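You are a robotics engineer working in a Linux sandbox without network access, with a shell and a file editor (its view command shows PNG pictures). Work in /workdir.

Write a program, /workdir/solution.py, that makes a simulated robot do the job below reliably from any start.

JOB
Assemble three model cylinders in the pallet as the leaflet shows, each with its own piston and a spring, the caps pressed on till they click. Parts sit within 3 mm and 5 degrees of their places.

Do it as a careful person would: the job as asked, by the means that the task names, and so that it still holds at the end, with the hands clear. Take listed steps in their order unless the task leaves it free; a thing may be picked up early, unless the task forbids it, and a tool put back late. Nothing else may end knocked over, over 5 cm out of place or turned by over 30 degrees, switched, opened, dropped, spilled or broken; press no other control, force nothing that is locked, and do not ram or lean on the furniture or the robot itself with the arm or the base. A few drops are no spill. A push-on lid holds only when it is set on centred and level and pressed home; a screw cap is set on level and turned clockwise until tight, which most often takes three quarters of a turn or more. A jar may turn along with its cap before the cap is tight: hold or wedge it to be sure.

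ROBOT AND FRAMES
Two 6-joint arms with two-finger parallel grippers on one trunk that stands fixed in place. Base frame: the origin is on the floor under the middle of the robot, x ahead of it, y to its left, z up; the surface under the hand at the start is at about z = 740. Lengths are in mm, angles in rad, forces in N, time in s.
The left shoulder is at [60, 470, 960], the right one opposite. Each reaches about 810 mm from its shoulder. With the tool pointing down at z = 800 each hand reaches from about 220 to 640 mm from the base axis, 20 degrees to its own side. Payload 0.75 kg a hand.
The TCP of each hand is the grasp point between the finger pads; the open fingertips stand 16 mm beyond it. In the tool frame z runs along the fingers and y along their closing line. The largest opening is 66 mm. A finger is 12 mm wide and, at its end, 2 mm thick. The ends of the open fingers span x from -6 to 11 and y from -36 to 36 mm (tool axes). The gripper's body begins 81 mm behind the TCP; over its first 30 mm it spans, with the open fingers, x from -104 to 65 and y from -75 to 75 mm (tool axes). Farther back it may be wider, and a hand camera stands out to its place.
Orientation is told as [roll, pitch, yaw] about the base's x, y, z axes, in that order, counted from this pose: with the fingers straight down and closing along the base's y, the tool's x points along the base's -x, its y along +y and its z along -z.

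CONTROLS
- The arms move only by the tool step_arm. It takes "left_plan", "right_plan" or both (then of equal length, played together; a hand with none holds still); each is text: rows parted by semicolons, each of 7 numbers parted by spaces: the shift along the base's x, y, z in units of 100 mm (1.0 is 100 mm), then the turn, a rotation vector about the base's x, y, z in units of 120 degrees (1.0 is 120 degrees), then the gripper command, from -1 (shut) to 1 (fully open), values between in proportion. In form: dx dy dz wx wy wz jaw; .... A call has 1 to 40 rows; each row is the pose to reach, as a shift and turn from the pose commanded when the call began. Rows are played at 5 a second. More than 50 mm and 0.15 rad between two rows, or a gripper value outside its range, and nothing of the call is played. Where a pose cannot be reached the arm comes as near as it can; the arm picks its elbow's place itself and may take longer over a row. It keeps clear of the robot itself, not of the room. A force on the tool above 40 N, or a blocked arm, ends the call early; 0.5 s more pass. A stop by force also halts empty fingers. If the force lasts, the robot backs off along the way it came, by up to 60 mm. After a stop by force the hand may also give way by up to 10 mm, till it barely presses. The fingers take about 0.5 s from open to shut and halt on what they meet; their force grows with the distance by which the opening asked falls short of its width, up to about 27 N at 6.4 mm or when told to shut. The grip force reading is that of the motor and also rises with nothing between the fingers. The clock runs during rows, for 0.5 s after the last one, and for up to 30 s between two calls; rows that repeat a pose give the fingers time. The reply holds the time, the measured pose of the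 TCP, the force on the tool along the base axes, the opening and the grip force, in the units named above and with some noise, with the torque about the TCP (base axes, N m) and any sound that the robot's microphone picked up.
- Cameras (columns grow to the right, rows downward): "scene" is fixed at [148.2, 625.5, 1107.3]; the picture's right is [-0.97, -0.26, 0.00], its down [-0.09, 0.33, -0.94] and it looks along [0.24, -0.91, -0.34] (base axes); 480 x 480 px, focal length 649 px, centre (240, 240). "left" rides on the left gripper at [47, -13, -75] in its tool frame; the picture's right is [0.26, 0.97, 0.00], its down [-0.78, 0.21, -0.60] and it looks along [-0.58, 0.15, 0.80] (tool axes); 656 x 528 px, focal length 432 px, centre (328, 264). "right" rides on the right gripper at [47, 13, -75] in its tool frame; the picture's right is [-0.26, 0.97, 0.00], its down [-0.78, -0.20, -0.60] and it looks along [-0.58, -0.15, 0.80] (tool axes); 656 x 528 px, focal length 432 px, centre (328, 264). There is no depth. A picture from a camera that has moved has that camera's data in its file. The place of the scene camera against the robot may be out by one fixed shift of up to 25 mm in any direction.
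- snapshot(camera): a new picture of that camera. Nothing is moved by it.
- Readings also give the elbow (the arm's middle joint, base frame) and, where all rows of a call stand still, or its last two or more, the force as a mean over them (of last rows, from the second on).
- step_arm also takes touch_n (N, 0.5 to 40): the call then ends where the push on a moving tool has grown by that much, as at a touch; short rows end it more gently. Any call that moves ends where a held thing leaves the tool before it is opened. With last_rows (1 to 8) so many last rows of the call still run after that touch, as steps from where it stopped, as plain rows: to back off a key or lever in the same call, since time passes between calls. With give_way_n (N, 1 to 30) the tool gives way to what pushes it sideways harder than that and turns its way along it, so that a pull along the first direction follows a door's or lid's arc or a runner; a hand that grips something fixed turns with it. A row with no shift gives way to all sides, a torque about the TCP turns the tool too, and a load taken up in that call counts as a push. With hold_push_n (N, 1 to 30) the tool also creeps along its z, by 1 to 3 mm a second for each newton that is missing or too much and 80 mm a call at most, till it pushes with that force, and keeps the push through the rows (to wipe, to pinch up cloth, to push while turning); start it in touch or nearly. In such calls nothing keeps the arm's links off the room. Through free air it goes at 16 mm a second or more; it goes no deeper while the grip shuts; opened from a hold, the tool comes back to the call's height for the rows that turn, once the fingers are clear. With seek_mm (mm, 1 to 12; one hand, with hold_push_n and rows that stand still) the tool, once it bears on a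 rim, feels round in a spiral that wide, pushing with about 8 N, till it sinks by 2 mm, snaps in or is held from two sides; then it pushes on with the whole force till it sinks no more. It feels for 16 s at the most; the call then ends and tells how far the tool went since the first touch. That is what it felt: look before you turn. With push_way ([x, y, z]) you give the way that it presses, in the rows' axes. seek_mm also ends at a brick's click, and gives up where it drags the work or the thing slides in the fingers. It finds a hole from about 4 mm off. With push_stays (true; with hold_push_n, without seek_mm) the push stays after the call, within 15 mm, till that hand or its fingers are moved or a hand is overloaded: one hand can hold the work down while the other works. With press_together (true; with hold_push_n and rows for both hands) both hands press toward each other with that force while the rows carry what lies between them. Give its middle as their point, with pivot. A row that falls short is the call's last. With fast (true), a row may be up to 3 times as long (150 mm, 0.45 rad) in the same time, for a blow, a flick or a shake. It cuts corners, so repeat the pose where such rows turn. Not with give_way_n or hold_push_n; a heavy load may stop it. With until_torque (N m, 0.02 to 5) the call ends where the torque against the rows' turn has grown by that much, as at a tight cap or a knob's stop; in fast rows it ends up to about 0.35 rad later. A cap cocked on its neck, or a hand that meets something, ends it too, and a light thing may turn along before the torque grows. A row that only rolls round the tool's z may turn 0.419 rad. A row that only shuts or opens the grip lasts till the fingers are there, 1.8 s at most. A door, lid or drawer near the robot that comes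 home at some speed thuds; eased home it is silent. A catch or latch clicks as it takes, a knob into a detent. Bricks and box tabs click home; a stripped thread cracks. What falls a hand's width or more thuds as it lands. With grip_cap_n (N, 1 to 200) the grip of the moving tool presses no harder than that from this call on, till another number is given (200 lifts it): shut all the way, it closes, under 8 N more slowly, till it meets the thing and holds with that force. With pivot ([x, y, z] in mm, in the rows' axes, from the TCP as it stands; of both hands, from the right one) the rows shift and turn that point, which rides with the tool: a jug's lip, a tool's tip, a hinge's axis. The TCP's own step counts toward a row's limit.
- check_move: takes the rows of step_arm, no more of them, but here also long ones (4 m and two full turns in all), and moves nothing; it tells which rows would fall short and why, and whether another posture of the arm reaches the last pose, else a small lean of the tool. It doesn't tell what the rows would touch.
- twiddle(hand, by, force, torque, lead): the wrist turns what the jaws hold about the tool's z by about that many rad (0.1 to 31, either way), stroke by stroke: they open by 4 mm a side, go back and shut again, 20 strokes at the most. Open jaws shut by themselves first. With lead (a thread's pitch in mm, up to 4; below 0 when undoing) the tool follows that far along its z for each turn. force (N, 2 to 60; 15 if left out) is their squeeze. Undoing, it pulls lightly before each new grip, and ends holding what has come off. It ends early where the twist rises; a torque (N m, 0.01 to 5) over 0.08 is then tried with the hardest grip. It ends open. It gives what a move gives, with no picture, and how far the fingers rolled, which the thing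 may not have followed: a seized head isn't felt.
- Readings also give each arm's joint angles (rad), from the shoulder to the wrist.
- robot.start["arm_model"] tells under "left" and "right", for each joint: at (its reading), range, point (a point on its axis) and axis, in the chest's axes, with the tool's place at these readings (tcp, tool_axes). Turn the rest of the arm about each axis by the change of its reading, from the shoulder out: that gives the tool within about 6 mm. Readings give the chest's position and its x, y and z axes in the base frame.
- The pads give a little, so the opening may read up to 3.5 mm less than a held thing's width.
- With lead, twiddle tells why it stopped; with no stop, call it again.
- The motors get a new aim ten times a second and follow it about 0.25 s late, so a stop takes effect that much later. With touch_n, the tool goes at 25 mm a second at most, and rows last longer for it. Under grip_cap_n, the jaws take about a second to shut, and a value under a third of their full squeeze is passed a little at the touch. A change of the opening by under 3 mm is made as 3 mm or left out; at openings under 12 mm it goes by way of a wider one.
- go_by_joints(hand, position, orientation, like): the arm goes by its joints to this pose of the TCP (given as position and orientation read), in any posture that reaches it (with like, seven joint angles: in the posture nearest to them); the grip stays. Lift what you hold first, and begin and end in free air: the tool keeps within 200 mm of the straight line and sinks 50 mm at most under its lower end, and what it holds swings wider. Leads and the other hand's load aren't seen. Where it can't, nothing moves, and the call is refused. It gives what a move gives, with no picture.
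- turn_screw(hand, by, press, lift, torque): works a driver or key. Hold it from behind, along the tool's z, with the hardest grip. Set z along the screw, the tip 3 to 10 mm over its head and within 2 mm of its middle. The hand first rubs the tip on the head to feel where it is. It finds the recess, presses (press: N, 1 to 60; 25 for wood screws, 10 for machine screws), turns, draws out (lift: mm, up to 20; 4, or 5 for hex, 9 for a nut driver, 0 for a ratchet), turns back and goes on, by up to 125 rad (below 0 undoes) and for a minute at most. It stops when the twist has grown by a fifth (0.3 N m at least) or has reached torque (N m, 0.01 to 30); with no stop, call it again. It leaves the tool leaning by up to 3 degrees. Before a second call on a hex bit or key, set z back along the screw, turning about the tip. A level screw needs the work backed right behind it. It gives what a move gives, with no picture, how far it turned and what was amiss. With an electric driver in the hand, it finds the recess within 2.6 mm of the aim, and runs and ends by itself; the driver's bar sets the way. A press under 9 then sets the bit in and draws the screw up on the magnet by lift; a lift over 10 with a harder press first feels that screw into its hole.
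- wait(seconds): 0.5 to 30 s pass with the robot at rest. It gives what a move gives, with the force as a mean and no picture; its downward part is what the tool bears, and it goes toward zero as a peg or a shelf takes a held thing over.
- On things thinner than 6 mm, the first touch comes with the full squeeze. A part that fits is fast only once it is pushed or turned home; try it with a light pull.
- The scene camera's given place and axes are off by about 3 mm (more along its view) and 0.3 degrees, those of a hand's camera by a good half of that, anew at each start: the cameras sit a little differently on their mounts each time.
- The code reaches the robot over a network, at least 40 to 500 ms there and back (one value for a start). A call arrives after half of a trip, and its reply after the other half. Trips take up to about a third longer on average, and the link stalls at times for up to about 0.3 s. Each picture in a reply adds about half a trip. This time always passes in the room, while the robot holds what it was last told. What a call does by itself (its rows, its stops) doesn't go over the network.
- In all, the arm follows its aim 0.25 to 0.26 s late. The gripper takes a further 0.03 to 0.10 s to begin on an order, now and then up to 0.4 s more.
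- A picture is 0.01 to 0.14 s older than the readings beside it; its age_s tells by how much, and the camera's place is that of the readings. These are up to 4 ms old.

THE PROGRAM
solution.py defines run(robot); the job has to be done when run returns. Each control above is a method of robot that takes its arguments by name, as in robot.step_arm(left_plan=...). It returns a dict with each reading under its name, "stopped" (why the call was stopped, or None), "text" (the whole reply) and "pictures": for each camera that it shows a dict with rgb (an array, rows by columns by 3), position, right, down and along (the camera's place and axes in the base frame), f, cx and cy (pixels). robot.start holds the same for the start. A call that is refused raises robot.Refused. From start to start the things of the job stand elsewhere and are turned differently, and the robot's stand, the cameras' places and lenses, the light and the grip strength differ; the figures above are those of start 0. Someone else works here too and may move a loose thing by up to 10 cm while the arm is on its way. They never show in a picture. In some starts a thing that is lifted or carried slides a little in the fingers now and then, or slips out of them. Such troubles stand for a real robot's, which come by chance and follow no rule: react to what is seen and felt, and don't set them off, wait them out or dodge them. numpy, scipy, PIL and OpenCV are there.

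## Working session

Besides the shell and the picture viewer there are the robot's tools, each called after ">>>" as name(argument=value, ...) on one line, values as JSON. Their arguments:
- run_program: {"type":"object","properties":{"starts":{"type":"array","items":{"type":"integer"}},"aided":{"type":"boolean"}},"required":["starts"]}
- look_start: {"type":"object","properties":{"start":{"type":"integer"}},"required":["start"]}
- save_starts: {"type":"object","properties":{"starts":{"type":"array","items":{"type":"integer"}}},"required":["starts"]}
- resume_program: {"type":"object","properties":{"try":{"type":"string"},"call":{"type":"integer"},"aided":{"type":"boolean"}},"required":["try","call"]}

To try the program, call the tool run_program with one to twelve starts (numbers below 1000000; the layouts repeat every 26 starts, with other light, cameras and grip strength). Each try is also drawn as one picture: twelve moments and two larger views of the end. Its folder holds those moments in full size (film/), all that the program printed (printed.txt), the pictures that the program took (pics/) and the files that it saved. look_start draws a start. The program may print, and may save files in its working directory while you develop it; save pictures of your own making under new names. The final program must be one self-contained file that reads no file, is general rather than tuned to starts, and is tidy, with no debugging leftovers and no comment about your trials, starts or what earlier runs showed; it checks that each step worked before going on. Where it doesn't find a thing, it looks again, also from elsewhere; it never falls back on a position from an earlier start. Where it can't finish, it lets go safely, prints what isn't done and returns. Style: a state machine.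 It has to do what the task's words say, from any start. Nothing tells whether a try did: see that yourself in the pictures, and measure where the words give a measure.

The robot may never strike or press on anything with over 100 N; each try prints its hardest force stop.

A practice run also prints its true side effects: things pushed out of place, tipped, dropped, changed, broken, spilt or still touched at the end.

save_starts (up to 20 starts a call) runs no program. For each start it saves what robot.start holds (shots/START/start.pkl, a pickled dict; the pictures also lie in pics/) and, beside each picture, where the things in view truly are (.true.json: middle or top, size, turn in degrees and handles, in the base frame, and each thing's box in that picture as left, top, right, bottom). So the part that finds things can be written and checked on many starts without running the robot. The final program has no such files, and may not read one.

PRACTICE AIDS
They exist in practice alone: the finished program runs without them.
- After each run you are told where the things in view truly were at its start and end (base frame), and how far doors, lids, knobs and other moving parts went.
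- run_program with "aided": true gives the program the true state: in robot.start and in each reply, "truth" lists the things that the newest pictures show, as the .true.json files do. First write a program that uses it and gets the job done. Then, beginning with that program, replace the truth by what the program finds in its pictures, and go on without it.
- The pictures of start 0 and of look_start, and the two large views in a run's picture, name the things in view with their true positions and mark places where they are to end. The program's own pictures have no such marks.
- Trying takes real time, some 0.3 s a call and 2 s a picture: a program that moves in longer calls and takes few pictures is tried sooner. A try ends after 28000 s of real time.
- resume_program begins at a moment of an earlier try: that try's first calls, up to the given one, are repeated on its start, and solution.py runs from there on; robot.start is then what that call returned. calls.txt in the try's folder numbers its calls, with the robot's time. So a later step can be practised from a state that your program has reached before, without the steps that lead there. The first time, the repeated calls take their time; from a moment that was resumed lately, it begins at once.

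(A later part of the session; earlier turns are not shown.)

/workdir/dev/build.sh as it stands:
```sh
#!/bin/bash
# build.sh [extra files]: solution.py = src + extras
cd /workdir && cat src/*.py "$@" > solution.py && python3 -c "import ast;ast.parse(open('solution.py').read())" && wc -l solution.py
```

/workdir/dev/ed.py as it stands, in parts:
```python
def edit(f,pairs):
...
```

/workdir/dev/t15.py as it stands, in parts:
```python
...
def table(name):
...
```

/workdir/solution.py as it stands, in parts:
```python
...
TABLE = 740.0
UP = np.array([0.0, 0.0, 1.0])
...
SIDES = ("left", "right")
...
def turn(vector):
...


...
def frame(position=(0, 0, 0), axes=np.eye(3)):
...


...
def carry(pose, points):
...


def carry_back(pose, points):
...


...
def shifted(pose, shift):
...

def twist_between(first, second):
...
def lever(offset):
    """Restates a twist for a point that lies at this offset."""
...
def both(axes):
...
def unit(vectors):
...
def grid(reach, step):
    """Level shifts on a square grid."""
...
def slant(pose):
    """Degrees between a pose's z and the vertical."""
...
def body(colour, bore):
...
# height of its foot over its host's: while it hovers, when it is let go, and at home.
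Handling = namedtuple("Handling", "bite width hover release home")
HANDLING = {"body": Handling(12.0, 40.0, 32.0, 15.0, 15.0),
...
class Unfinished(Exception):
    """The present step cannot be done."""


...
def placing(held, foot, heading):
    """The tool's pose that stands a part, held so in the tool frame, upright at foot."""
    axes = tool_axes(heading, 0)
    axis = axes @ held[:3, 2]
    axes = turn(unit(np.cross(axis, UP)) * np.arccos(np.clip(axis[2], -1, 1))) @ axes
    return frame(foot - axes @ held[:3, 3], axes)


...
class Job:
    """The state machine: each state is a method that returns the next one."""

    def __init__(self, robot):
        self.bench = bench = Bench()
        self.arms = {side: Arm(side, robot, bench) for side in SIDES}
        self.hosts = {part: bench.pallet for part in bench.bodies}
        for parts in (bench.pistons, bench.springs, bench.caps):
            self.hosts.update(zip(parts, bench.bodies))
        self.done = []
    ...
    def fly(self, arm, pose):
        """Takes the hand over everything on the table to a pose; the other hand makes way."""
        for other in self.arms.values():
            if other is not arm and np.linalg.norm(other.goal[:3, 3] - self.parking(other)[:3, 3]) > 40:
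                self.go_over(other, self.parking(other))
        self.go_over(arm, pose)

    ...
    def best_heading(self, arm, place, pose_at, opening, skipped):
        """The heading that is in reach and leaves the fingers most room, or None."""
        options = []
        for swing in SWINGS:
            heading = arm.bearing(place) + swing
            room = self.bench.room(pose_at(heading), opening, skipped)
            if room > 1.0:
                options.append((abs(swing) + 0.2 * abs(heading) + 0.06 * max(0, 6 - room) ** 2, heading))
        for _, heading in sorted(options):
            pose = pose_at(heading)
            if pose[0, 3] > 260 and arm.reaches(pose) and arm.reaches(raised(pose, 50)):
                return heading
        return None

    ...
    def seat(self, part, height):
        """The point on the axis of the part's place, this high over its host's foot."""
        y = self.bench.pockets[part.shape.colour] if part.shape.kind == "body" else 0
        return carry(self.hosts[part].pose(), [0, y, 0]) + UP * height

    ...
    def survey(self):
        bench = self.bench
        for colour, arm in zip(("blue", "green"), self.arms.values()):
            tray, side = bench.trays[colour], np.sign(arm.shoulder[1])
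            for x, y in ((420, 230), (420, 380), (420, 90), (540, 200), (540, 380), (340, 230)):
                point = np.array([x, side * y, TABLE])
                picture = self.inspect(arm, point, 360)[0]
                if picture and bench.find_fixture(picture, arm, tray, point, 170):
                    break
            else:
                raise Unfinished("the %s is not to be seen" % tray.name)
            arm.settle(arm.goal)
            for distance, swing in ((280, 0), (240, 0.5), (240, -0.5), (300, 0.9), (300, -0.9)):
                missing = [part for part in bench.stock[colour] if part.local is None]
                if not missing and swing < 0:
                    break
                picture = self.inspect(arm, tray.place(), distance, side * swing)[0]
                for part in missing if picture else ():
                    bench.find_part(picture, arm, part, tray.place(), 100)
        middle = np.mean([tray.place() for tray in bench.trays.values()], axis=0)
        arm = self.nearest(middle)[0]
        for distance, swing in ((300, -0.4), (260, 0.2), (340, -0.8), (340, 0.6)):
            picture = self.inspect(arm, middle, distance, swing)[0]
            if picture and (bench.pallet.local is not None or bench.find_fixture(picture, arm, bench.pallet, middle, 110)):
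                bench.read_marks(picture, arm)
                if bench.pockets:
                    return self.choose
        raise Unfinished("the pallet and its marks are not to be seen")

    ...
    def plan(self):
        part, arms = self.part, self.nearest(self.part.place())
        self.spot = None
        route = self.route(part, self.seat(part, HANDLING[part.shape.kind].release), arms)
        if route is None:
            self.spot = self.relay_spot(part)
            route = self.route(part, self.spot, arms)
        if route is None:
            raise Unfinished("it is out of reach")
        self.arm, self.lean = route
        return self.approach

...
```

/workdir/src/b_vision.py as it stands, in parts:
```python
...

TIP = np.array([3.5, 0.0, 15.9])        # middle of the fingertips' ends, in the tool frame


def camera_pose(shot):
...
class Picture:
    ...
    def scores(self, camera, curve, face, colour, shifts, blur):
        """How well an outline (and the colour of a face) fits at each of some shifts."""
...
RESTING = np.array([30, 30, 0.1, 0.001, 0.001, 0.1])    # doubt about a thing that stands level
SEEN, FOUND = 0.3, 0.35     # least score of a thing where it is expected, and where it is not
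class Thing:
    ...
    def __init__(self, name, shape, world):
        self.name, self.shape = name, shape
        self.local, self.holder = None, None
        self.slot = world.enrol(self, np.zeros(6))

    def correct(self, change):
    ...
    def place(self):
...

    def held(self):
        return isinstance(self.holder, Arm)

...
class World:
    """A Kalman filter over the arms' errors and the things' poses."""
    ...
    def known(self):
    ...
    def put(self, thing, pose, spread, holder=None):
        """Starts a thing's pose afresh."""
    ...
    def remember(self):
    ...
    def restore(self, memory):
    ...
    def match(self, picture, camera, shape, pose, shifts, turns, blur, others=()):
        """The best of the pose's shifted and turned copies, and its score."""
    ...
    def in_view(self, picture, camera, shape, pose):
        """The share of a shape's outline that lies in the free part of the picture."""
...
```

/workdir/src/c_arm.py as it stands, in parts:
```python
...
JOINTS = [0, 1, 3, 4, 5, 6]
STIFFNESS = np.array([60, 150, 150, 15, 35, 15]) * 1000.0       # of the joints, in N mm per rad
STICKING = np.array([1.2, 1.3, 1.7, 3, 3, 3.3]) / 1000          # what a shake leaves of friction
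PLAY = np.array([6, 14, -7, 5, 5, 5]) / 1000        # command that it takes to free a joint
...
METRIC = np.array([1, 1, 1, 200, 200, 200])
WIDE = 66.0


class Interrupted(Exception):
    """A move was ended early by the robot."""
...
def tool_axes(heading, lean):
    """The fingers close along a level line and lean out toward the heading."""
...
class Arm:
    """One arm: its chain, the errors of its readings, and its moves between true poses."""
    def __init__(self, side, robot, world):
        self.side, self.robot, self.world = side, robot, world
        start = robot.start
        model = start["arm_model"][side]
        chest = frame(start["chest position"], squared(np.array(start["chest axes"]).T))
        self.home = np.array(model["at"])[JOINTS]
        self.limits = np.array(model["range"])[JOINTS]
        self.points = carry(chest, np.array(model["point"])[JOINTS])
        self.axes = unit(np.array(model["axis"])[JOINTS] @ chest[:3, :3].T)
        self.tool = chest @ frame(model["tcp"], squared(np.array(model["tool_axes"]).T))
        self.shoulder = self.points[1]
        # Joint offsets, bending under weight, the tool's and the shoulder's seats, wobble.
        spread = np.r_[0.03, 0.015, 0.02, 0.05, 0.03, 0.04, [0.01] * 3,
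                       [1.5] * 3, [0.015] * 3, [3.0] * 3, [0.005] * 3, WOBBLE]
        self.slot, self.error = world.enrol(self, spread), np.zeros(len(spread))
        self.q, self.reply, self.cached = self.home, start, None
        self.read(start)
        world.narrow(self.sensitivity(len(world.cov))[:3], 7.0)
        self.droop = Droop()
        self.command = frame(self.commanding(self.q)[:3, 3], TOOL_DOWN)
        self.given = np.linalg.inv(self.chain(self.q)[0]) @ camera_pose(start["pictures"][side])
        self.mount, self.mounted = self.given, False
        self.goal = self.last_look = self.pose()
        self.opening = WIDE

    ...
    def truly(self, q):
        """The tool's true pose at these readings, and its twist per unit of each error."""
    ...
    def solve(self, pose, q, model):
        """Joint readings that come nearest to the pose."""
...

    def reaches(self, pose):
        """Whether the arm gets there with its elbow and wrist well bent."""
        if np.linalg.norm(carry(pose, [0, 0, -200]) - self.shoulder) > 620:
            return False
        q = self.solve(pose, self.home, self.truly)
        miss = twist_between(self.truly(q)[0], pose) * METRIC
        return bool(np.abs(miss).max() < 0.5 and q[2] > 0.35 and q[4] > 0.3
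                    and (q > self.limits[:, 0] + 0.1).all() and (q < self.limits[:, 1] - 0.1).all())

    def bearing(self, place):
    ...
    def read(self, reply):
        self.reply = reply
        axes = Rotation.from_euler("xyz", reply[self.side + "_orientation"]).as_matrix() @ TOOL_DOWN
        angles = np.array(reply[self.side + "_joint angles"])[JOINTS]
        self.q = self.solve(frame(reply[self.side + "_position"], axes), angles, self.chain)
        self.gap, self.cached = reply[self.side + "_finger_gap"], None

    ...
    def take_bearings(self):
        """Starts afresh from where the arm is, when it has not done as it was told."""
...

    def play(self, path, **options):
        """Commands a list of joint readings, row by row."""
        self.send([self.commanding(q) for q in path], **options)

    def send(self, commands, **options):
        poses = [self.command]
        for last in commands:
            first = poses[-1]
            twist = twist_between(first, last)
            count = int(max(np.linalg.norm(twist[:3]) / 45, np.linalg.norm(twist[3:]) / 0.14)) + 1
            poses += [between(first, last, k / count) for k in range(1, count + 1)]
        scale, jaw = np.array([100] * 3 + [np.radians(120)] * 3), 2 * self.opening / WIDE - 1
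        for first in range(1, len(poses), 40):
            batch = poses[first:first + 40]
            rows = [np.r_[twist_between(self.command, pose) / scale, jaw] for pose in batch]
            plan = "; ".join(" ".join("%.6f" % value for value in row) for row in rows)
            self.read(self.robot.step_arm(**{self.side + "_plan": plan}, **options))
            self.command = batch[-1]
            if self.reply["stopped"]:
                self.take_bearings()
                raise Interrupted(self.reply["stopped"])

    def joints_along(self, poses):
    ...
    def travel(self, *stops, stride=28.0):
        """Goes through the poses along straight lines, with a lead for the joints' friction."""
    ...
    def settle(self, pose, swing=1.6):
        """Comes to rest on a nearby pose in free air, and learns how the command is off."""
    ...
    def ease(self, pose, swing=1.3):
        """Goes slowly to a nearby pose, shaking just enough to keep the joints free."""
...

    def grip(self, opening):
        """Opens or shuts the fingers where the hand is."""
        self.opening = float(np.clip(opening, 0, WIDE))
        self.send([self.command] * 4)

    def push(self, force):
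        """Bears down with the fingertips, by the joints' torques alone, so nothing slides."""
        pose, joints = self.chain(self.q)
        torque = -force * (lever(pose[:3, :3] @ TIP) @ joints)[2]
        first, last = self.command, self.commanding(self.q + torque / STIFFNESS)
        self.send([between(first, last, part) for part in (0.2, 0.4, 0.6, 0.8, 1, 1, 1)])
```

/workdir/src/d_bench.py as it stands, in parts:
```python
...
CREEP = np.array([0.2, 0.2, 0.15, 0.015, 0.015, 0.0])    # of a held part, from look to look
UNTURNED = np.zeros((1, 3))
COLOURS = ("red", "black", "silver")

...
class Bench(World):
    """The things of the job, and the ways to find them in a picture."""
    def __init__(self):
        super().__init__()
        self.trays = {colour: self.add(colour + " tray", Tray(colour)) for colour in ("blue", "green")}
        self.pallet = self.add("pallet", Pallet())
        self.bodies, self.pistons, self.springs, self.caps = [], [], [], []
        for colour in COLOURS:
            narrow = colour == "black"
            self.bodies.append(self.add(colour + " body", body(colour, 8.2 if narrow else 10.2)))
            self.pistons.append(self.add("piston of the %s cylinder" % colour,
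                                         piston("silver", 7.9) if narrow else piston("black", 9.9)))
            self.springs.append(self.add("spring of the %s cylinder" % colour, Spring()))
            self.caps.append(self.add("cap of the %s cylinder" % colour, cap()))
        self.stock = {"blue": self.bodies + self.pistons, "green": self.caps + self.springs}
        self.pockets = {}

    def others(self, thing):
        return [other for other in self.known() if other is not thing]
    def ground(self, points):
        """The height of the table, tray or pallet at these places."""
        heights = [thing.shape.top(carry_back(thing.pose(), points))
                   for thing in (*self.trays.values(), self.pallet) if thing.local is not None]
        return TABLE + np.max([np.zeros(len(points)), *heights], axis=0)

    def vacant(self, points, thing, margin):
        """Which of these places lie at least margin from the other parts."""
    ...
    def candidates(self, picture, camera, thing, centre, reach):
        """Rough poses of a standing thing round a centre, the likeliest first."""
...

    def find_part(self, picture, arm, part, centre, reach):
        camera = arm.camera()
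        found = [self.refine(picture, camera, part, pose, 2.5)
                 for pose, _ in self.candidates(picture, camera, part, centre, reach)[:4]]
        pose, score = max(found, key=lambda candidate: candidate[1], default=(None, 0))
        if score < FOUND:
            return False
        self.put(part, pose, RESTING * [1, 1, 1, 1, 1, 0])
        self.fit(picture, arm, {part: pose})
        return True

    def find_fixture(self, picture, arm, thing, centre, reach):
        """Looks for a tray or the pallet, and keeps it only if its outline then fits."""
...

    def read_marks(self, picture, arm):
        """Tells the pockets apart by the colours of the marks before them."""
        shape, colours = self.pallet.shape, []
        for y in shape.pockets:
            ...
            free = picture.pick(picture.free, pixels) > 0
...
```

```bash
cd /workdir && cat dev/ed.py && python3 - <<'E'
import sys; sys.path.insert(0,'dev')
from ed import *
edit('src/c_arm.py',[
("STIFFNESS = np.array([60, 150, 150, 15, 35, 15]) * 1000.0 ","STIFFNESS = np.array([60, 205, 245, 15, 100, 15]) * 1000.0"),
("""WIDE = 66.0
""","""WIDE = 66.0
BASE_AND_ELBOW, SHOULDER = np.array([1, 0, 1, 0, 0, 0]), np.array([0, 1, 0, 0, 0, 0])
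"""),
("""        self.q, self.reply, self.cached = self.home, start, None
""","""        self.q, self.cached, self.clicks = self.home, None, 0
"""),
('''    def reaches(self, pose):
        """Whether the arm gets there with its elbow and wrist well bent."""''','''    def reaches(self, pose, bend=0.55):
        """Whether the arm gets there with its elbow and wrist bent by at least so much."""'''),
("q[2] > 0.35 and q[4] > 0.3","q[2] > bend and q[4] > 0.8 * bend - 0.1"),
("""        self.reply = reply
""","""        self.force = float(np.linalg.norm(reply[self.side + "_force"]))
        self.clicks += any(word in str(reply.get("heard")) for word in ("snap", "click"))
"""),
("""            self.read(self.robot.step_arm(**{self.side + "_plan": plan}, **options))
            self.command = batch[-1]
            if self.reply["stopped"]:
                self.take_bearings()
                raise Interrupted(self.reply["stopped"])
""","""            try:
                reply = self.robot.step_arm(**{self.side + "_plan": plan})
            except self.robot.Refused as refusal:
                self.goal = self.pose()
                raise Interrupted(refusal) from refusal
            self.read(reply)
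            self.command = batch[-1]
            if reply["stopped"]:
                self.take_bearings()
                raise Interrupted(reply["stopped"])
"""),
("def play(self, path, **options):","def play(self, path):"),
("for q in path], **options)","for q in path])"),
("def send(self, commands, **options):","def send(self, commands):"),
('''    def grip(self, opening):''','''    def lacking(self, point, target):
        """The turns of base, shoulder and elbow that would bring a point of the tool to target."""
        pose, joints = self.state()
        offset = pose[:3, :3] @ point
        moves = (lever(offset) @ joints)[:3, :3]
        return np.r_[np.linalg.solve(moves, target - pose[:3, 3] - offset), 0, 0, 0]

    def above(self, pose, height):
        """The pose, so much higher, from which the shoulder alone leads down to this one."""
        q = self.joints_along([pose])[0]
        return self.truly(q + SHOULDER * height / self.truly(q)[1][2, 1])[0]

    def creep(self, point, target, moving, tries=5):
        """Pushes some joints just past their friction, which holds the others still."""
        friction, lead, last = np.abs(PLAY), np.zeros(6), np.zeros(6)
        for _ in range(tries):
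            need = moving * self.lacking(point, target)
            need[np.abs(need) < 0.0006] = 0
            if not need.any():
                break
            more = np.abs(need) + 0.12 * friction * (np.abs(need) > 0.8 * np.abs(last))
            lead = np.where(need * last > 0, np.minimum(lead + more, 1.5 * friction), 0.7 * friction)
            count = int(np.clip(np.abs(need).max() / 0.003, 2, 8))
            parts = np.minimum(np.arange(1, count + 3) / count, 1)[:, None]
            self.play([*(self.q + np.sign(need) * lead + parts * need), self.q + need])
            last = need
        self.goal = self.pose()

    def grip(self, opening):'''),
("""torque = -force * (lever(pose[:3, :3] @ TIP) @ joints)[2]""","""torque = -force * (lever(pose[:3, :3] @ TOE) @ joints)[2]"""),
("""for part in (0.2, 0.4, 0.6, 0.8, 1, 1, 1)])
""","""for part in (0.2, 0.4, 0.6, 0.8, 1, 1, 1)])
        self.goal = self.pose()
"""),
])
edit('src/b_vision.py',[
("""TIP = np.array([3.5, 0.0, 15.9])        # middle of the fingertips' ends, in the tool frame
""","""TIP = np.array([3.5, 0.0, 15.9])        # middle of the fingertips' ends, in the tool frame
TOE = np.array([7.0, 0.0, 15.9])        # their lowest corner, when the hand leans
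"""),
])
edit('src/d_bench.py',[
("""UNTURNED = np.zeros((1, 3))
""","""ASKEW = np.array([2.0, 2.0, 2.0, 0.08, 0.08, 0.0])       # doubt about a part that was upset
UNTURNED = np.zeros((1, 3))
"""),
("""        self.pockets = {}

""","""        self.fixtures = [*self.trays.values(), self.pallet]
        self.pockets = {}

"""),
("for thing in (*self.trays.values(), self.pallet) if thing.local is not None]","for thing in self.fixtures if thing.local is not None]"),
('''    def find_part(self, picture, arm, part, centre, reach):
        camera = arm.camera()
        found = [self.refine(picture, camera, part, pose, 2.5)
                 for pose, _ in self.candidates(picture, camera, part, centre, reach)[:4]]
''','''    def find_part(self, picture, arm, part, centre, reach):
        """Looks for a part that stands upright, but not where it was taken for granted in vain."""
        camera = arm.camera()
        found = [self.refine(picture, camera, part, pose, 2.5)
                 for pose, _ in self.candidates(picture, camera, part, centre, reach)[:4]]
        found = [(pose, score) for pose, score in found if score > 0.6
                 or all(np.linalg.norm(pose[:3, 3] - place) > 6 for place in part.refuted)]
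'''),
('''    def read_marks(self''','''    def reconsider(self, picture, arm, part, shifts, turns):
        """Moves a part to a clearly better fit among some shifts and turns. Returns its score."""
        camera, before = arm.camera(), self.remember()
        present = self.refine(picture, camera, part, part.pose(), 0.6)[1]
        rough = self.match(picture, camera, part.shape, part.pose(), shifts, turns, 2.5, self.others(part))[0]
        self.put(part, rough, ASKEW, part.holder)
        self.fit(picture, arm, {part: rough}, 7.0)
        score = self.refine(picture, camera, part, part.pose(), 0.6)[1]
        if score > max(1.2 * present, FOUND):
            return score
        self.restore(before)
        return present

    def take_stock(self, picture, arm, seen, centre, reach, parts):
        """Looks anew for the fixtures and the loose parts that are not where they were."""
        def missed(thing, share):
            return (thing.local is not None and thing not in seen
                    and self.in_view(picture, arm.camera(), thing.shape, thing.pose()) > share)
        for fixture in self.fixtures:
            if missed(fixture, 0.5):
                self.find_fixture(picture, arm, fixture, fixture.place(), 110)
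        for part in parts:
            if missed(part, 0.9):
                part.forget()
        for part in parts:
            if part.local is None:
                self.find_part(picture, arm, part, centre, reach)

    def read_marks(self'''),
])
edit('src/b_vision.py',[
("""        self.local, self.holder = None, None
""","""        self.local, self.holder = None, None
        self.last_place, self.refuted = None, []
"""),
("""    def held(self):""","""    def forget(self):
        if self.local is not None:
            self.last_place, self.local, self.holder = self.place(), None, None

    def held(self):"""),
])
E
cat > src/e_job.py <<'E'


# ---------------------------------------------------------------- the job

CARRY = 803.0                           # whatever hangs lowest on a hand travels at this height
LEANS = np.radians([10, 5, 15, 20, 0, 24, 28])
SWINGS = np.radians([0, 15, -15, 30, -30, 45, -45, 60, -60, 75, -75, 90, -90])
HELD = np.array([0.8, 0.8, 0.4, 0.015, 0.015, 0.0])      # doubt about a part just gripped
SEATED = np.array([0.3, 0.3, 0.3, 0.005, 0.005, 0.0])    # about one in its pocket or bore
PERCHED = np.array([0.8, 0.8, 1.5, 0.03, 0.03, 0.0])     # about a cap
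AIMS = np.array([[0, 0, 0], [0, 0, 0], [-1, 0, 0], [1, 0, 0], [0, 1, 0], [0, -1, 0]])
MOST_SETBACKS = 14                      # for one part

# For each kind: how far below its top the fingertips grip, and the width there; then the height
# of its foot over its host's: at the mouth, when it has entered, when it is let go, and at home.
Handling = namedtuple("Handling", "bite width mouth entered release home")
HANDLING = {"body": Handling(12.0, 40.0, 24.0, 21.0, 13.5, 15.0),
            "piston": Handling(7.0, 8.0, 21.0, 18.0, 11.5, 2.0),
            "spring": Handling(6.0, 15.8, 21.0, 18.0, 11.5, 5.0),
            "cap": Handling(3.5, 40.0, 25.0, 23.6, 23.6, 21.0)}
CAP_ON_SPRING = 24.5


class Unfinished(Exception):
    """The present step cannot be done."""


def handling(part):
    return HANDLING[part.shape.kind]


def grip_point(part):
    return carry(part.pose(), [0, 0, part.shape.height - handling(part).bite])


def pointing(point, target, heading, lean):
    """The tool's pose that has a point of the tool at target."""
    axes = tool_axes(heading, lean)
    return frame(target - axes @ point, axes)


def placing(held, foot, heading):
    """The tool's pose that stands a part, held so in the tool frame, upright at foot."""
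    axes = tool_axes(heading, 0)
    axis = axes @ held[:3, 2]
    axes = turn(unit(np.cross(axis, UP)) * np.arccos(np.clip(axis[2], -1, 1))) @ axes
    return frame(foot - axes @ held[:3, 3], axes)


def raised(pose, height):
    return shifted(pose, UP * height)


def level_distance(first, second):
    return float(np.linalg.norm((first - second)[:2]))


class Job:
    """The state machine: each state is a method that returns the next one."""

    def __init__(self, robot):
        self.bench = bench = Bench()
        self.arms = {side: Arm(side, robot, bench) for side in SIDES}
        self.hosts = {part: bench.pallet for part in bench.bodies}
        for parts in (bench.pistons, bench.springs, bench.caps):
            self.hosts.update(zip(parts, bench.bodies))
        self.done, self.failed = [], {}
        self.part = self.spot = self.lean = self.heading = self.opening = None
        self.arm = self.arms["left"]
        self.setbacks = self.misses = self.presses = self.clicks = 0

    def run(self):
        state = self.survey
        while state is not None:
            try:
                state = state()
            except Interrupted:
                self.setbacks += 1
                state = self.recover if self.setbacks < 2 * MOST_SETBACKS else self.report
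            except Unfinished as reason:
                self.failed.setdefault(self.part, str(reason))
                state = self.give_up

    def setback(self, reason):
        self.setbacks += 1
        if self.setbacks > MOST_SETBACKS and self.part not in self.failed:
            raise Unfinished(reason)

    # ------------------------------------------------------------ moves

    def fly(self, arm, pose):
        """Takes the hand over everything on the table to a pose; the other hand makes way."""
        for other in self.arms.values():
            if other is not arm:
                self.park(other)
        self.go_over(arm, pose)

    def park(self, arm):
        pose = frame([350, 0.92 * arm.shoulder[1], 930], tool_axes(0, 0))
        if np.linalg.norm(arm.goal[:3, 3] - pose[:3, 3]) > 40:
            self.go_over(arm, pose)

    def go_over(self, arm, pose):
        hanging = [TIP] + [thing.local[:3, 3] for thing in self.bench.things if thing.holder is arm]
        stops = [pose]
        if np.linalg.norm((twist_between(arm.goal, pose) * METRIC)[[0, 1, 3, 4, 5]]) > 15:
            for end in (pose, arm.goal):
                short = CARRY - carry(end, hanging)[:, 2].min()
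                if short > 3:
                    stops.insert(0, raised(end, short))
        arm.travel(*stops)

    def inspect(self, arms, point, distance, swing=0.0):
        """Looks at a point from about this far, with the first of the arms that can."""
        spot = np.array([47, 0, -75]) + distance * unit(np.array([-0.42, 0, 0.9]))
        for lean in np.radians([0, 10, 20, 30]):
            for arm in arms:
                pose = pointing(spot, point, arm.bearing(point) + swing * np.sign(arm.shoulder[1]), lean)
                if pose[0, 3] > 265 and arm.reaches(pose, 0.35):
                    arm.opening = WIDE
                    self.fly(arm, pose)
                    return arm, *self.bench.look(arm)
        return None, None, set()

    def let_go(self):
        """Opens just enough to clear the part, and draws back to where it can be seen."""
        self.arm.grip(handling(self.part).width + 6)
        self.draw_back()

    def draw_back(self):
        arm = self.arm
        arm.travel(raised(arm.goal, 22), stride=10)
        arm.opening = WIDE
        arm.travel(shifted(arm.goal, arm.goal[:3, :3] @ [5, 0, -20]))

    def holds(self):
        return abs(self.arm.gap + 1.3 - handling(self.part).width) < 3.0

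    def sees_held(self, picture):
        """Measures anew how the part sits in the fingers, between which it can slide and pivot."""
        axes = self.arm.pose()[:3, :3]
        shifts = grid(10, 0.7)[:, [0, 2, 1]] @ axes.T
        turns = np.outer(np.radians(np.arange(-35, 36, 5)), axes[:, 1])
        return self.bench.reconsider(picture, self.arm, self.part, shifts, turns) > SEEN

    # ------------------------------------------------------------ plans

    def nearest(self, point):
        return sorted(self.arms.values(), key=lambda arm: np.linalg.norm(arm.shoulder - point))

    def loose_parts(self):
        return [part for part in self.hosts if part not in self.done and part.holder is None]

    def seat(self, height):
        """The point on the axis of the part's place, this high over its host's foot."""
        shape = self.part.shape
        y = self.bench.pockets[shape.colour] if shape.kind == "body" else 0
        return carry(self.hosts[self.part].pose(), [0, y, 0]) + UP * height

    def height(self):
        return (self.part.place() - self.seat(0))[2]

    def best_heading(self, arm, place, pose_at, opening, skipped, bend):
        """The heading that is in reach and leaves the fingers most room, or None."""
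        options = []
        for swing in SWINGS:
            heading = arm.bearing(place) + swing
            room = self.bench.room(pose_at(heading), opening, skipped)
            if room > 1.0:
                options.append((abs(swing) + 0.2 * abs(heading) + 0.06 * max(0, 6 - room) ** 2, heading))
        for _, heading in sorted(options):
            pose = pose_at(heading)
            if pose[0, 3] > 255 and arm.reaches(pose, bend) and arm.reaches(raised(pose, 50), bend):
                return heading
        return None

    def pick_heading(self, arm, lean, opening, bend):
        point = grip_point(self.part)
        return self.best_heading(arm, point, lambda heading: pointing(TIP, point, heading, lean),
                                 opening, [self.part], bend)

    def place_heading(self, arm, held, foot, bend):
        return self.best_heading(arm, foot, lambda heading: placing(held, foot, heading),
                                 handling(self.part).width + 6, [self.part, self.hosts[self.part]], bend)

    def route(self, foot):
        """An arm, lean and opening with which the part can be picked and stood at foot."""
        part = self.part
        for opening in handling(part).width + np.array([12, 6]):
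            for lean in LEANS:
                held = np.linalg.inv(pointing(TIP, grip_point(part), 0, lean)) @ frame(part.place())
                for arm in self.nearest(part.place()):
                    if (self.place_heading(arm, held, foot, 0.6) is not None
                            and self.pick_heading(arm, lean, opening, 0.5) is not None):
                        return arm, lean, opening
        return None

    def free_spot(self, arms):
        """The free place on the table that these arms reach most easily."""
        bench, radius = self.bench, self.part.shape.radius
        spots = np.array([bench.pallet.place()[0] - 70, 0, TABLE]) + grid(150, 10)
        spots = spots[(spots[:, 0] > 290) & (spots[:, 0] < bench.pallet.place()[0] + 40)]
        spots = spots[bench.vacant(spots, self.part, radius + 25) & (bench.ground(spots) == TABLE)]
        for fixture in bench.fixtures:
            spots = spots[fixture.shape.distance(carry_back(fixture.pose(), spots)) > radius + 12]
        if not len(spots):
            raise Unfinished("there is no free place to put it down")
        stretch = np.max([np.linalg.norm(spots - arm.shoulder, axis=1) for arm in arms], axis=0)
        return spots[stretch.argmin()]

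    # ------------------------------------------------------------ states: finding

    def survey(self):
        """Finds the trays and the parts in them."""
        bench = self.bench
        for colour, arm in zip(("blue", "green"), self.arms.values()):
            tray, side = bench.trays[colour], np.sign(arm.shoulder[1])
            for x, y in ((420, 230), (420, 380), (420, 90), (540, 200), (540, 380), (340, 230)):
                point = np.array([x, side * y, TABLE])
                picture = self.inspect([arm], point, 360)[1]
                if picture and bench.find_fixture(picture, arm, tray, point, 170):
                    break
            else:
                raise Unfinished("the %s is not to be seen" % tray.name)
            arm.settle(arm.goal)
            for distance, swing in ((280, 0), (240, 0.5), (240, -0.5), (300, 0.9), (300, -0.9)):
                if swing < 0 and all(part.local is not None for part in bench.stock[colour]):
                    break
                _, picture, seen = self.inspect([arm], tray.place(), distance, swing)
                if picture:
                    bench.take_stock(picture, arm, seen, tray.place(), 100, bench.stock[colour])
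        return self.find_pallet

    def find_pallet(self):
        """Finds the pallet, and from its marks which pocket takes which body."""
        bench = self.bench
        middle = np.mean([tray.place() for tray in bench.trays.values()], axis=0)
        for y, distance, swing in ((0, 300, 0.4), (0, 260, -0.2), (0, 340, 0.8), (0, 340, -0.6),
                                   (100, 340, 0), (-100, 340, 0)):
            point = middle + [0, y, 0]
            arm, picture, seen = self.inspect(self.nearest(point), point, distance, swing)
            if picture and (bench.pallet in seen or bench.find_fixture(picture, arm, bench.pallet, point, 110)):
                bench.read_marks(picture, arm)
                if bench.pockets:
                    return self.choose
        raise Unfinished("the pallet and its marks are not to be seen")

    def choose(self):
        """Takes up the leaflet's next step: the bodies, then pistons, springs and caps."""
        parts = list(self.hosts)
        for index, part in enumerate(parts):
            if (part not in self.done and part not in self.failed
                    and all(earlier in self.done for earlier in parts[index % 3:index:3])):
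                self.part, self.setbacks, self.misses, self.presses = part, 0, 0, 0
                return self.plan
        return self.finish

    def hunt(self):
        """Looks for the part round its last place, and then all over the table."""
        bench, part = self.bench, self.part
        self.setback("it is never where it seemed to be")
        part.forget()
        x = bench.pallet.place()[0]
        points = [fixture.place() for fixture in bench.fixtures]
        points += [np.array([x + dx, y, TABLE]) for dx in (-100, 30) for y in range(-480, 481, 160)]
        last = points[0] if part.last_place is None else np.r_[part.last_place[:2], TABLE]
        points.sort(key=lambda point: level_distance(point, last))
        views = [(last, 270, swing) for swing in (0, 0.8, -0.8)] + [(point, 270, 0) for point in points]
        for point, distance, swing in views:
            arm, picture, seen = self.inspect(self.nearest(point), point, distance, swing)
            if picture:
                bench.take_stock(picture, arm, seen, point, 140, self.loose_parts())
                if part.local is not None:
                    return self.plan
        raise Unfinished("it is nowhere to be seen")

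    # ------------------------------------------------------------ states: fetching

    def plan(self):
        """Chooses the hand. If neither reaches both ends, the part is passed over the table."""
        if self.part.local is None:
            return self.hunt
        self.spot, route = None, self.route(self.seat(handling(self.part).release))
        if route is None:
            self.setback("it is out of reach")
            self.spot = self.free_spot(self.arms.values())
            route = self.route(self.spot)
        if route is None:
            raise Unfinished("it is out of the fingers' reach")
        self.arm, self.lean, self.opening = route
        return self.approach

    def approach(self):
        """Looks at the part from close by."""
        part, arm = self.part, self.arm
        self.heading = self.pick_heading(arm, self.lean, self.opening, 0.5)
        arm.opening = WIDE
        self.fly(arm, pointing(TIP + [-10, 0, 60], grip_point(part), self.heading, self.lean))
        if part not in self.bench.look(arm)[1]:
            part.refuted.append(part.place())
            return self.hunt
        self.heading = self.pick_heading(arm, self.lean, self.opening, 0.35)
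        if self.heading is None:
            self.setback("it is out of the fingers' reach")
            return self.plan
        return self.pick

    def pick(self):
        """Grips the part on its middle."""
        part, arm, bench = self.part, self.arm, self.bench
        arm.opening = self.opening
        above = pointing(TIP, grip_point(part) + UP * (handling(part).bite + 9), self.heading, self.lean)
        self.go_over(arm, above)
        arm.settle(above)
        if part not in bench.look(arm)[1]:
            return self.hunt
        arm.ease(pointing(TIP, grip_point(part), self.heading, self.lean))
        arm.creep(TIP, grip_point(part), BASE_AND_ELBOW + SHOULDER, 4)
        arm.grip(0)
        if not self.holds():
            arm.grip(self.opening)
            self.draw_back()
            return self.hunt
        held = np.linalg.inv(arm.pose()) @ part.pose()
        held[1, 3] = 0
        bench.put(part, arm.pose() @ held, HELD, arm)
        return self.lift

    def lift(self):
        arm = self.arm
        arm.travel(raised(arm.goal, 25), stride=10)
        if not self.holds():
            return self.recover
        self.sees_held(self.bench.look(arm)[0])
        return self.bring if self.spot is None else self.set_down

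    def bring(self):
        """Carries the part to over its place, and looks at both."""
        part, arm, bench = self.part, self.arm, self.bench
        self.heading = self.place_heading(arm, part.local, self.seat(handling(part).release), 0.3)
        if self.heading is None or not self.sits_well():
            return self.put_aside
        self.fly(arm, placing(part.local, self.seat(handling(part).mouth + 27), self.heading))
        if not self.holds():
            return self.recover
        picture, seen = bench.look(arm)
        if not self.sees_held(picture):
            return self.put_aside
        if self.hosts[part] not in seen and bench.pallet not in seen:
            self.setback("the pallet is not to be seen")
            arm.travel(raised(arm.goal, 90))
            picture, seen = bench.look(arm)
            if bench.pallet not in seen:
                bench.find_fixture(picture, arm, bench.pallet, bench.pallet.place(), 110)
            return self.bring
        return self.align

    def sits_well(self):
        """Whether the part is still held so that the hand leans outward, and not too far."""
        axis = self.part.local[:3, 2]
        return -5 < np.degrees(np.arctan2(-axis[0], -axis[2])) < 36

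    def put_aside(self):
        """A part that sits badly in the fingers is put down, to be gripped anew."""
        self.setback("it would not stay straight in the fingers")
        self.spot = self.free_spot([self.arm])
        return self.set_down

    def set_down(self):
        """Stands the part on the table."""
        part, arm, bench = self.part, self.arm, self.bench

        def at(height):
            if heading is not None and self.sits_well():
                return placing(part.local, self.spot + UP * height, heading)
            foot = part.local[:3, 3]
            pose = pointing(foot, self.spot + UP * height, arm.bearing(self.spot), np.radians(12))
            return raised(pose, part.shape.radius * np.sin(np.radians(slant(pose @ part.local))))
        heading = self.place_heading(arm, part.local, self.spot, 0.3)
        self.fly(arm, at(25))
        self.sees_held(bench.look(arm)[0])
        arm.travel(at(8))
        arm.settle(at(8))
        if not self.holds():
            return self.recover
        arm.ease(at(-1))
        bench.put(part, frame(np.r_[part.place()[:2], TABLE]), RESTING / [15, 15, 1, 1, 1, 1])
        self.let_go()
        bench.look(arm)
        return self.choose if part in self.failed else self.plan

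    # ------------------------------------------------------------ states: fitting

    def aim(self):
        """The point through which the part's foot is to pass; after a miss, a little aside."""
        return self.seat(handling(self.part).mouth - 0.7) + 0.8 * AIMS[self.misses % len(AIMS)]

    def align(self):
        """Brings the part to where a dip of the shoulder alone leads it into the mouth."""
        part, arm, bench = self.part, self.arm, self.bench
        self.heading = self.place_heading(arm, part.local, self.seat(handling(part).release), 0.3)
        if self.heading is None or not self.sits_well():
            return self.put_aside
        hover = arm.above(placing(part.local, self.aim(), self.heading), 6.0)
        self.go_over(arm, raised(hover, 3))
        arm.settle(hover)
        for attempt in range(4):
            if not self.holds():
                return self.recover
            picture, _ = bench.look(arm)
            seen = self.sees_held(picture)
            miss = np.abs(BASE_AND_ELBOW * arm.lacking(part.local[:3, 3], self.aim())).max()
            if not seen or miss > 0.012 or slant(part.pose()) > 4 or self.height() < handling(part).mouth + 1:
                self.setback("it could not be lined up")
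                return self.bring
            if miss < 0.0006 + 0.0003 * attempt:
                break
            arm.creep(part.local[:3, 3], self.aim(), BASE_AND_ELBOW)
        return self.insert

    def insert(self):
        """Dips the part into the mouth and, if it enters, leads it down."""
        part, arm = self.part, self.arm
        how, foot, rest = handling(part), part.local[:3, 3], arm.goal
        for _ in range(2):
            moves = (lever(part.place() - arm.pose()[:3, 3]) @ arm.state()[1])[:3, 1]
            arm.creep(foot, part.place() + moves * (how.entered - self.height()) / moves[2], SHOULDER, 2)
            if self.height() < how.entered + 1.3:
                break
        else:
            self.misses += 1
            self.setback("it would not go in")
            arm.ease(raised(rest, 3))
            return self.align
        if how.release < how.entered:
            arm.ease(placing(part.local, self.seat(how.release), self.heading))
        self.bench.look(arm)
        return self.release

    def release(self):
        part = self.part
        if part.shape.kind == "cap":
            self.bench.put(part, frame(self.seat(CAP_ON_SPRING)), PERCHED, self.hosts[part])
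        else:
            self.bench.put(part, frame(self.seat(handling(part).home)), SEATED, self.hosts[part])
        self.clicks = self.arm.clicks
        self.let_go()
        return self.verify

    def verify(self):
        """Looks whether the part sits in its place. One that hangs on the rim is picked again."""
        part, arm, bench = self.part, self.arm, self.bench
        how = handling(part)
        shifts = np.vstack([grid(5, 1.0) + UP * rise for rise in np.arange(-3, how.mouth - how.home + 5, 1.5)])
        turns = grid(0.2, 0.2)
        for swing in (None, 0.6, -0.6):
            if swing is None:
                picture = bench.look(arm)[0]
            else:
                picture = self.inspect([arm], self.seat(how.mouth), 130, swing)[1]
            if picture and bench.reconsider(picture, arm, part, shifts, turns) > FOUND:
                break
        else:
            return self.hunt
        off = level_distance(part.place(), self.seat(0))
        if part.shape.kind != "cap":
            if off < 3.5 and self.height() < max(how.home + 2.5, how.release + 3):
                self.done.append(part)
                return self.choose
        elif self.height() < how.home + 1.7 and (arm.clicks > self.clicks or self.presses > 1):
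            self.done.append(part)
            return self.choose
        elif off < 1.5 and slant(part.pose()) < 5:
            return self.press
        self.setback("it would not sit in its place")
        bench.put(part, part.pose(), HELD)
        return self.plan

    def press(self):
        """Presses the cap home with the fingertips, harder and harder till it clicks."""
        part, arm, bench = self.part, self.arm, self.bench
        self.presses += 1
        if self.presses > 4:
            raise Unfinished("it would not click")

        def top(height):
            return self.seat(height + part.shape.height)
        for lean in np.radians([8, 12, 16, 20, 24, 28]):
            pose = pointing(TOE, top(CAP_ON_SPRING), arm.bearing(top(0)), lean)
            if arm.reaches(pose, 0.45):
                break
        hover = arm.above(pose, 6.0)
        arm.opening = 16.0
        self.go_over(arm, raised(hover, 3))
        arm.settle(hover)
        bench.look(arm)
        arm.creep(TOE, top(CAP_ON_SPRING - 1), BASE_AND_ELBOW)
        arm.creep(TOE, top(CAP_ON_SPRING - 1), SHOULDER, 2)
        bench.put(part, frame(self.seat(handling(part).home + 1)), PERCHED, self.hosts[part])
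        for force in range(6, 39, 4):
            arm.push(force)
            if arm.clicks > self.clicks or arm.force > 33:
                break
        for share in (0.6, 0.25, -0.1):
            arm.push(share * force)
        self.draw_back()
        return self.verify

    # ------------------------------------------------------------ states: mishaps and the end

    def recover(self):
        """After a stopped move or a slip: rises, and goes on from how things now are."""
        part, arm = self.part, self.arm
        arm.grip(arm.opening)
        if part is not None and part.held() and not self.holds():
            part.forget()
        if arm.goal[2, 3] < CARRY + 40:
            arm.travel(raised(arm.goal, 25), stride=10)
        if part is None:
            return self.finish if self.failed else self.survey
        if part in self.failed:
            return self.give_up
        if part in self.done:
            return self.choose
        self.setback("the hand was stopped again and again")
        if part.held():
            return self.bring if self.spot is None else self.set_down
        return self.verify if part.holder is not None else self.plan

    def give_up(self):
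        """Leaves the part safely on the table, and goes on with the other cylinders."""
        if self.part is None:
            return self.finish
        if not self.part.held():
            return self.choose
        try:
            self.spot = self.free_spot([self.arm])
        except Unfinished:
            self.spot = np.r_[self.bench.pallet.place()[:2] - [100, 0], TABLE]
        return self.set_down

    def finish(self):
        for arm in self.arms.values():
            arm.opening = WIDE
            self.park(arm)
        return self.report

    def report(self):
        for part in self.hosts:
            if part not in self.done:
                reason = self.failed.get(part) or self.failed.get(None) or "an earlier step is not done"
                print("Not done: the %s is not fitted (%s)." % (part.name, reason))
        if len(self.done) == len(self.hosts):
            print("All three cylinders are assembled.")


def run(robot):
    Job(robot).run()
E
cat > dev/hook.py <<'E'


# ================================================================ development hook
import pickle, time, traceback, os
np.set_printoptions(suppress=True, precision=2, linewidth=220)
LOG, LOOKS, SAVES = [], [], {}
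OUT = open('log.txt', 'w')
def say(*a): print(*a, file=OUT, flush=True)
def shout(*a): say(*a); print(*a)
class Spy:
    def __init__(s, robot):
        s.r = robot; s.start = robot.start; s.Refused = robot.Refused; LOG.append(('start', {}, dict(robot.start))); s.t = 0; s.truth = None
    def __getattr__(s, n):
        def f(**k):
            r = getattr(s.r, n)(**k); r = dict(r)
            if 'pictures' in r and r['pictures']:
                keep = dict(r, pictures={c: {a: b for a, b in p.items() if a != 'rgb'} for c, p in r['pictures'].items()})
            else: keep = r
            LOG.append((n, k, keep)); s.t = r.get('t', s.t)
            if r.get('stopped') or r.get('heard'): (say if r.get('heard') == 'snap' and not r.get('stopped') else shout)('   !! #%d' % (len(LOG) - 1), r.get('stopped'), r.get('heard'))
            return r
        return f
def hooked(robot, body):
    spy = Spy(robot); job = Job(spy); scores = {}
    refine, fit, look, play, creep, push, recon, setback = Bench.refine, World.fit, Bench.look, Arm.play, Arm.creep, Arm.push, Bench.reconsider, Job.setback
    rec = []
    def refine2(s, picture, camera, thing, pose, reach):
        r = refine(s, picture, camera, thing, pose, reach); scores[thing.name] = r[1]; rec.append(r[1]); return r
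    agreed = {}
    def record(s, arm):
        LOOKS.append(dict(i=max(i for i, c in enumerate(LOG) if c[0] == 'snapshot'), side=arm.side, cam=arm.camera(), mount=arm.mount, gap=arm.gap, tool=arm.pose(), error=arm.error.copy(), state=job.now, part=job.part and job.part.name,
                          poses={t.name: t.pose() for t in s.known()}, held=[t.name for t in s.known() if t.held()], scores=dict(scores), agreed=dict(agreed)))
    def fit2(s, picture, arm, guesses, span=4.0):
        r = fit(s, picture, arm, guesses, span); agreed.update({t.name: v for t, v in r.items()}); record(s, arm)
        return r
    def where():
        p = job.part
        return ' off' + str((p.place() - job.seat(0)).round(1)) + ' sl%.1f' % slant(p.pose()) if p.holder is not None and job.spot is None else ''
    def look2(s, arm):
        scores.clear(); agreed.clear(); before = job.part is not None and job.part.local is not None and job.part.local.copy()
        r = look(s, arm); p = job.part; txt = ''
        if p is not None and p.local is not None:
            h = job.hosts[p]
            txt = 'part s%.2f a%.2f host s%.2f a%.2f' % (scores.get(p.name, -1), agreed.get(p.name, -1), scores.get(h.name, -1), agreed.get(h.name, -1))
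            d = twist_between(before, p.local); txt += ' d' + str(np.r_[d[:3], np.degrees(d[3:5])].round(1)) + where()
        say('   look #%d %s n%d gap %.1f %s' % (len(LOG) - 1, arm.side[0], len(r[1]), arm.gap, txt))
        return r
    def recon2(s, picture, arm, part, shifts, turns):
        before = part.local.copy(); rec.clear(); r = recon(s, picture, arm, part, shifts, turns); d = twist_between(before, part.local); scores[part.name] = r; record(s, arm)
        if np.abs(d).max() > 1e-9: shout('   MOVED #%d %s %s %.2f->%.2f d%s%s' % (len(LOG) - 1, job.now, part.name, rec[0], rec[1], np.r_[d[:3], np.degrees(d[3:5])].round(1), where()))
        else: say('   same %.2f %.2f' % (rec[0], rec[1]))
        return r
    def play2(s, path, **k):
        q0 = s.q
        try: play(s, path, **k)
        finally: LOG[-1][2].update(q0=q0, q=s.q, cmd=s.command, side=s.side, last=path[-1], peak=path[-2] if len(path) > 1 else None, goal=s.goal, pose=s.pose(), kind=traceback.extract_stack()[-2].name)
    def creep2(s, point, target, moving, tries=5):
        n = len(LOG); a = s.lacking(point, target); creep(s, point, target, moving, tries); b = s.lacking(point, target)
        say('   creep #%d x%d' % (len(LOG) - 1, len(LOG) - n), (1000 * a[:3]).round(1), '->', (1000 * b[:3]).round(1), 'F%.0f' % s.force, where() if job.part.held() else '')
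    def push2(s, force):
        push(s, force); say('   push #%d %.0f F%.1f toe' % (len(LOG) - 1, force, s.force), (carry(s.pose(), TOE) - job.seat(0)).round(1))
    def setback2(s, reason):
        if reason != 'it is out of reach': shout('   SETBACK #%d %s %s: %s' % (len(LOG) - 1, job.now, job.part.name, reason))
        setback(s, reason)
    Bench.refine, World.fit, Bench.look, Arm.play, Arm.creep, Arm.push, Bench.reconsider, Job.setback = refine2, fit2, look2, play2, creep2, push2, recon2, setback2
    job.now = None
    for name in STATES:
        def wrap(name, f):
            def g(*a):
                job.now = name
                say('%s #%d t=%.0f %s' % (name, len(LOG) - 1, spy.t, (job.part.name if job.part else '') if name == 'plan' else
                      '%s lean %.0f spot %s' % (job.arm.side, np.degrees(job.lean), job.spot) if name == 'approach' else ''))
                if name in ('choose', 'plan', 'hunt', 'recover'): SAVES[len(LOG) - 1] = freeze(job)
                return f(*a)
            return g
        if hasattr(job, name): setattr(job, name, wrap(name, getattr(job, name)))
    try: body(job, spy)
    except Exception: shout(traceback.format_exc())
    finally:
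        say(';'.join('%s %s' % (t.name, t.place().round(1)) for t in job.bench.known())); print('calls %d t %.0f cpu %.0f' % (len(LOG), spy.t, time.process_time()))
        pickle.dump(LOG, open('log.pkl', 'wb')); pickle.dump(LOOKS, open('looks.pkl', 'wb')); pickle.dump(SAVES, open('saves.pkl', 'wb'))
def freeze(job):
    b = job.bench; import copy
    return copy.deepcopy(dict(cov=b.cov, pockets=b.pockets, done=[p.name for p in job.done], part=job.part and job.part.name, arm=job.arm.side, state=job.now,
                things={t.name: (t.local, t.holder and (t.holder.side if t.held() else t.holder.name), t.last_place) for t in b.things},
                arms={s: {k: vars(v) if k == 'droop' else v for k, v in vars(a).items() if k not in ('robot', 'world')} for s, a in job.arms.items()}))
def thaw(job, S):
    b = job.bench; b.cov = S['cov']; b.pockets = S['pockets']; N = {t.name: t for t in b.things}; N.update(job.arms)
    job.done = [N[n] for n in S['done']]; job.part = N.get(S['part']); job.arm = N[S['arm']]
    for n, (l, h, last) in S['things'].items(): N[n].local, N[n].holder, N[n].last_place = l, h and N[h], last
    for s, v in S['arms'].items(): v = dict(v); vars(job.arms[s].droop).update(v.pop('droop')); vars(job.arms[s]).update(v)
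STATES = 'survey find_pallet choose hunt plan approach pick lift bring put_aside set_down align insert release verify press recover give_up finish'.split()
def run(robot):
    hooked(robot, lambda job, spy: job.run())
E
dev/build.sh dev/hook.py; python3 -m pyflakes solution.py 2>&1 | head
```

```text
def edit(f,pairs):
    f=f if '/' in f else '/workdir/src/'+f
    s=open(f).read()
    for a,b in pairs:
        assert s.count(a)==1,(f,a,s.count(a))
        s=s.replace(a,b)
    open(f,'w').write(s)
def swap(f,start,end,new):
    f=f if '/' in f else '/workdir/src/'+f
    s=open(f).read(); assert s.count(start)==1,(start,s.count(start)); i=s.index(start); j=len(s) if end is None else s.index(end,i+1)
    open(f,'w').write(s[:i]+new+s[j:])
1734 solution.py
python3.13: No module named pyflakes
```

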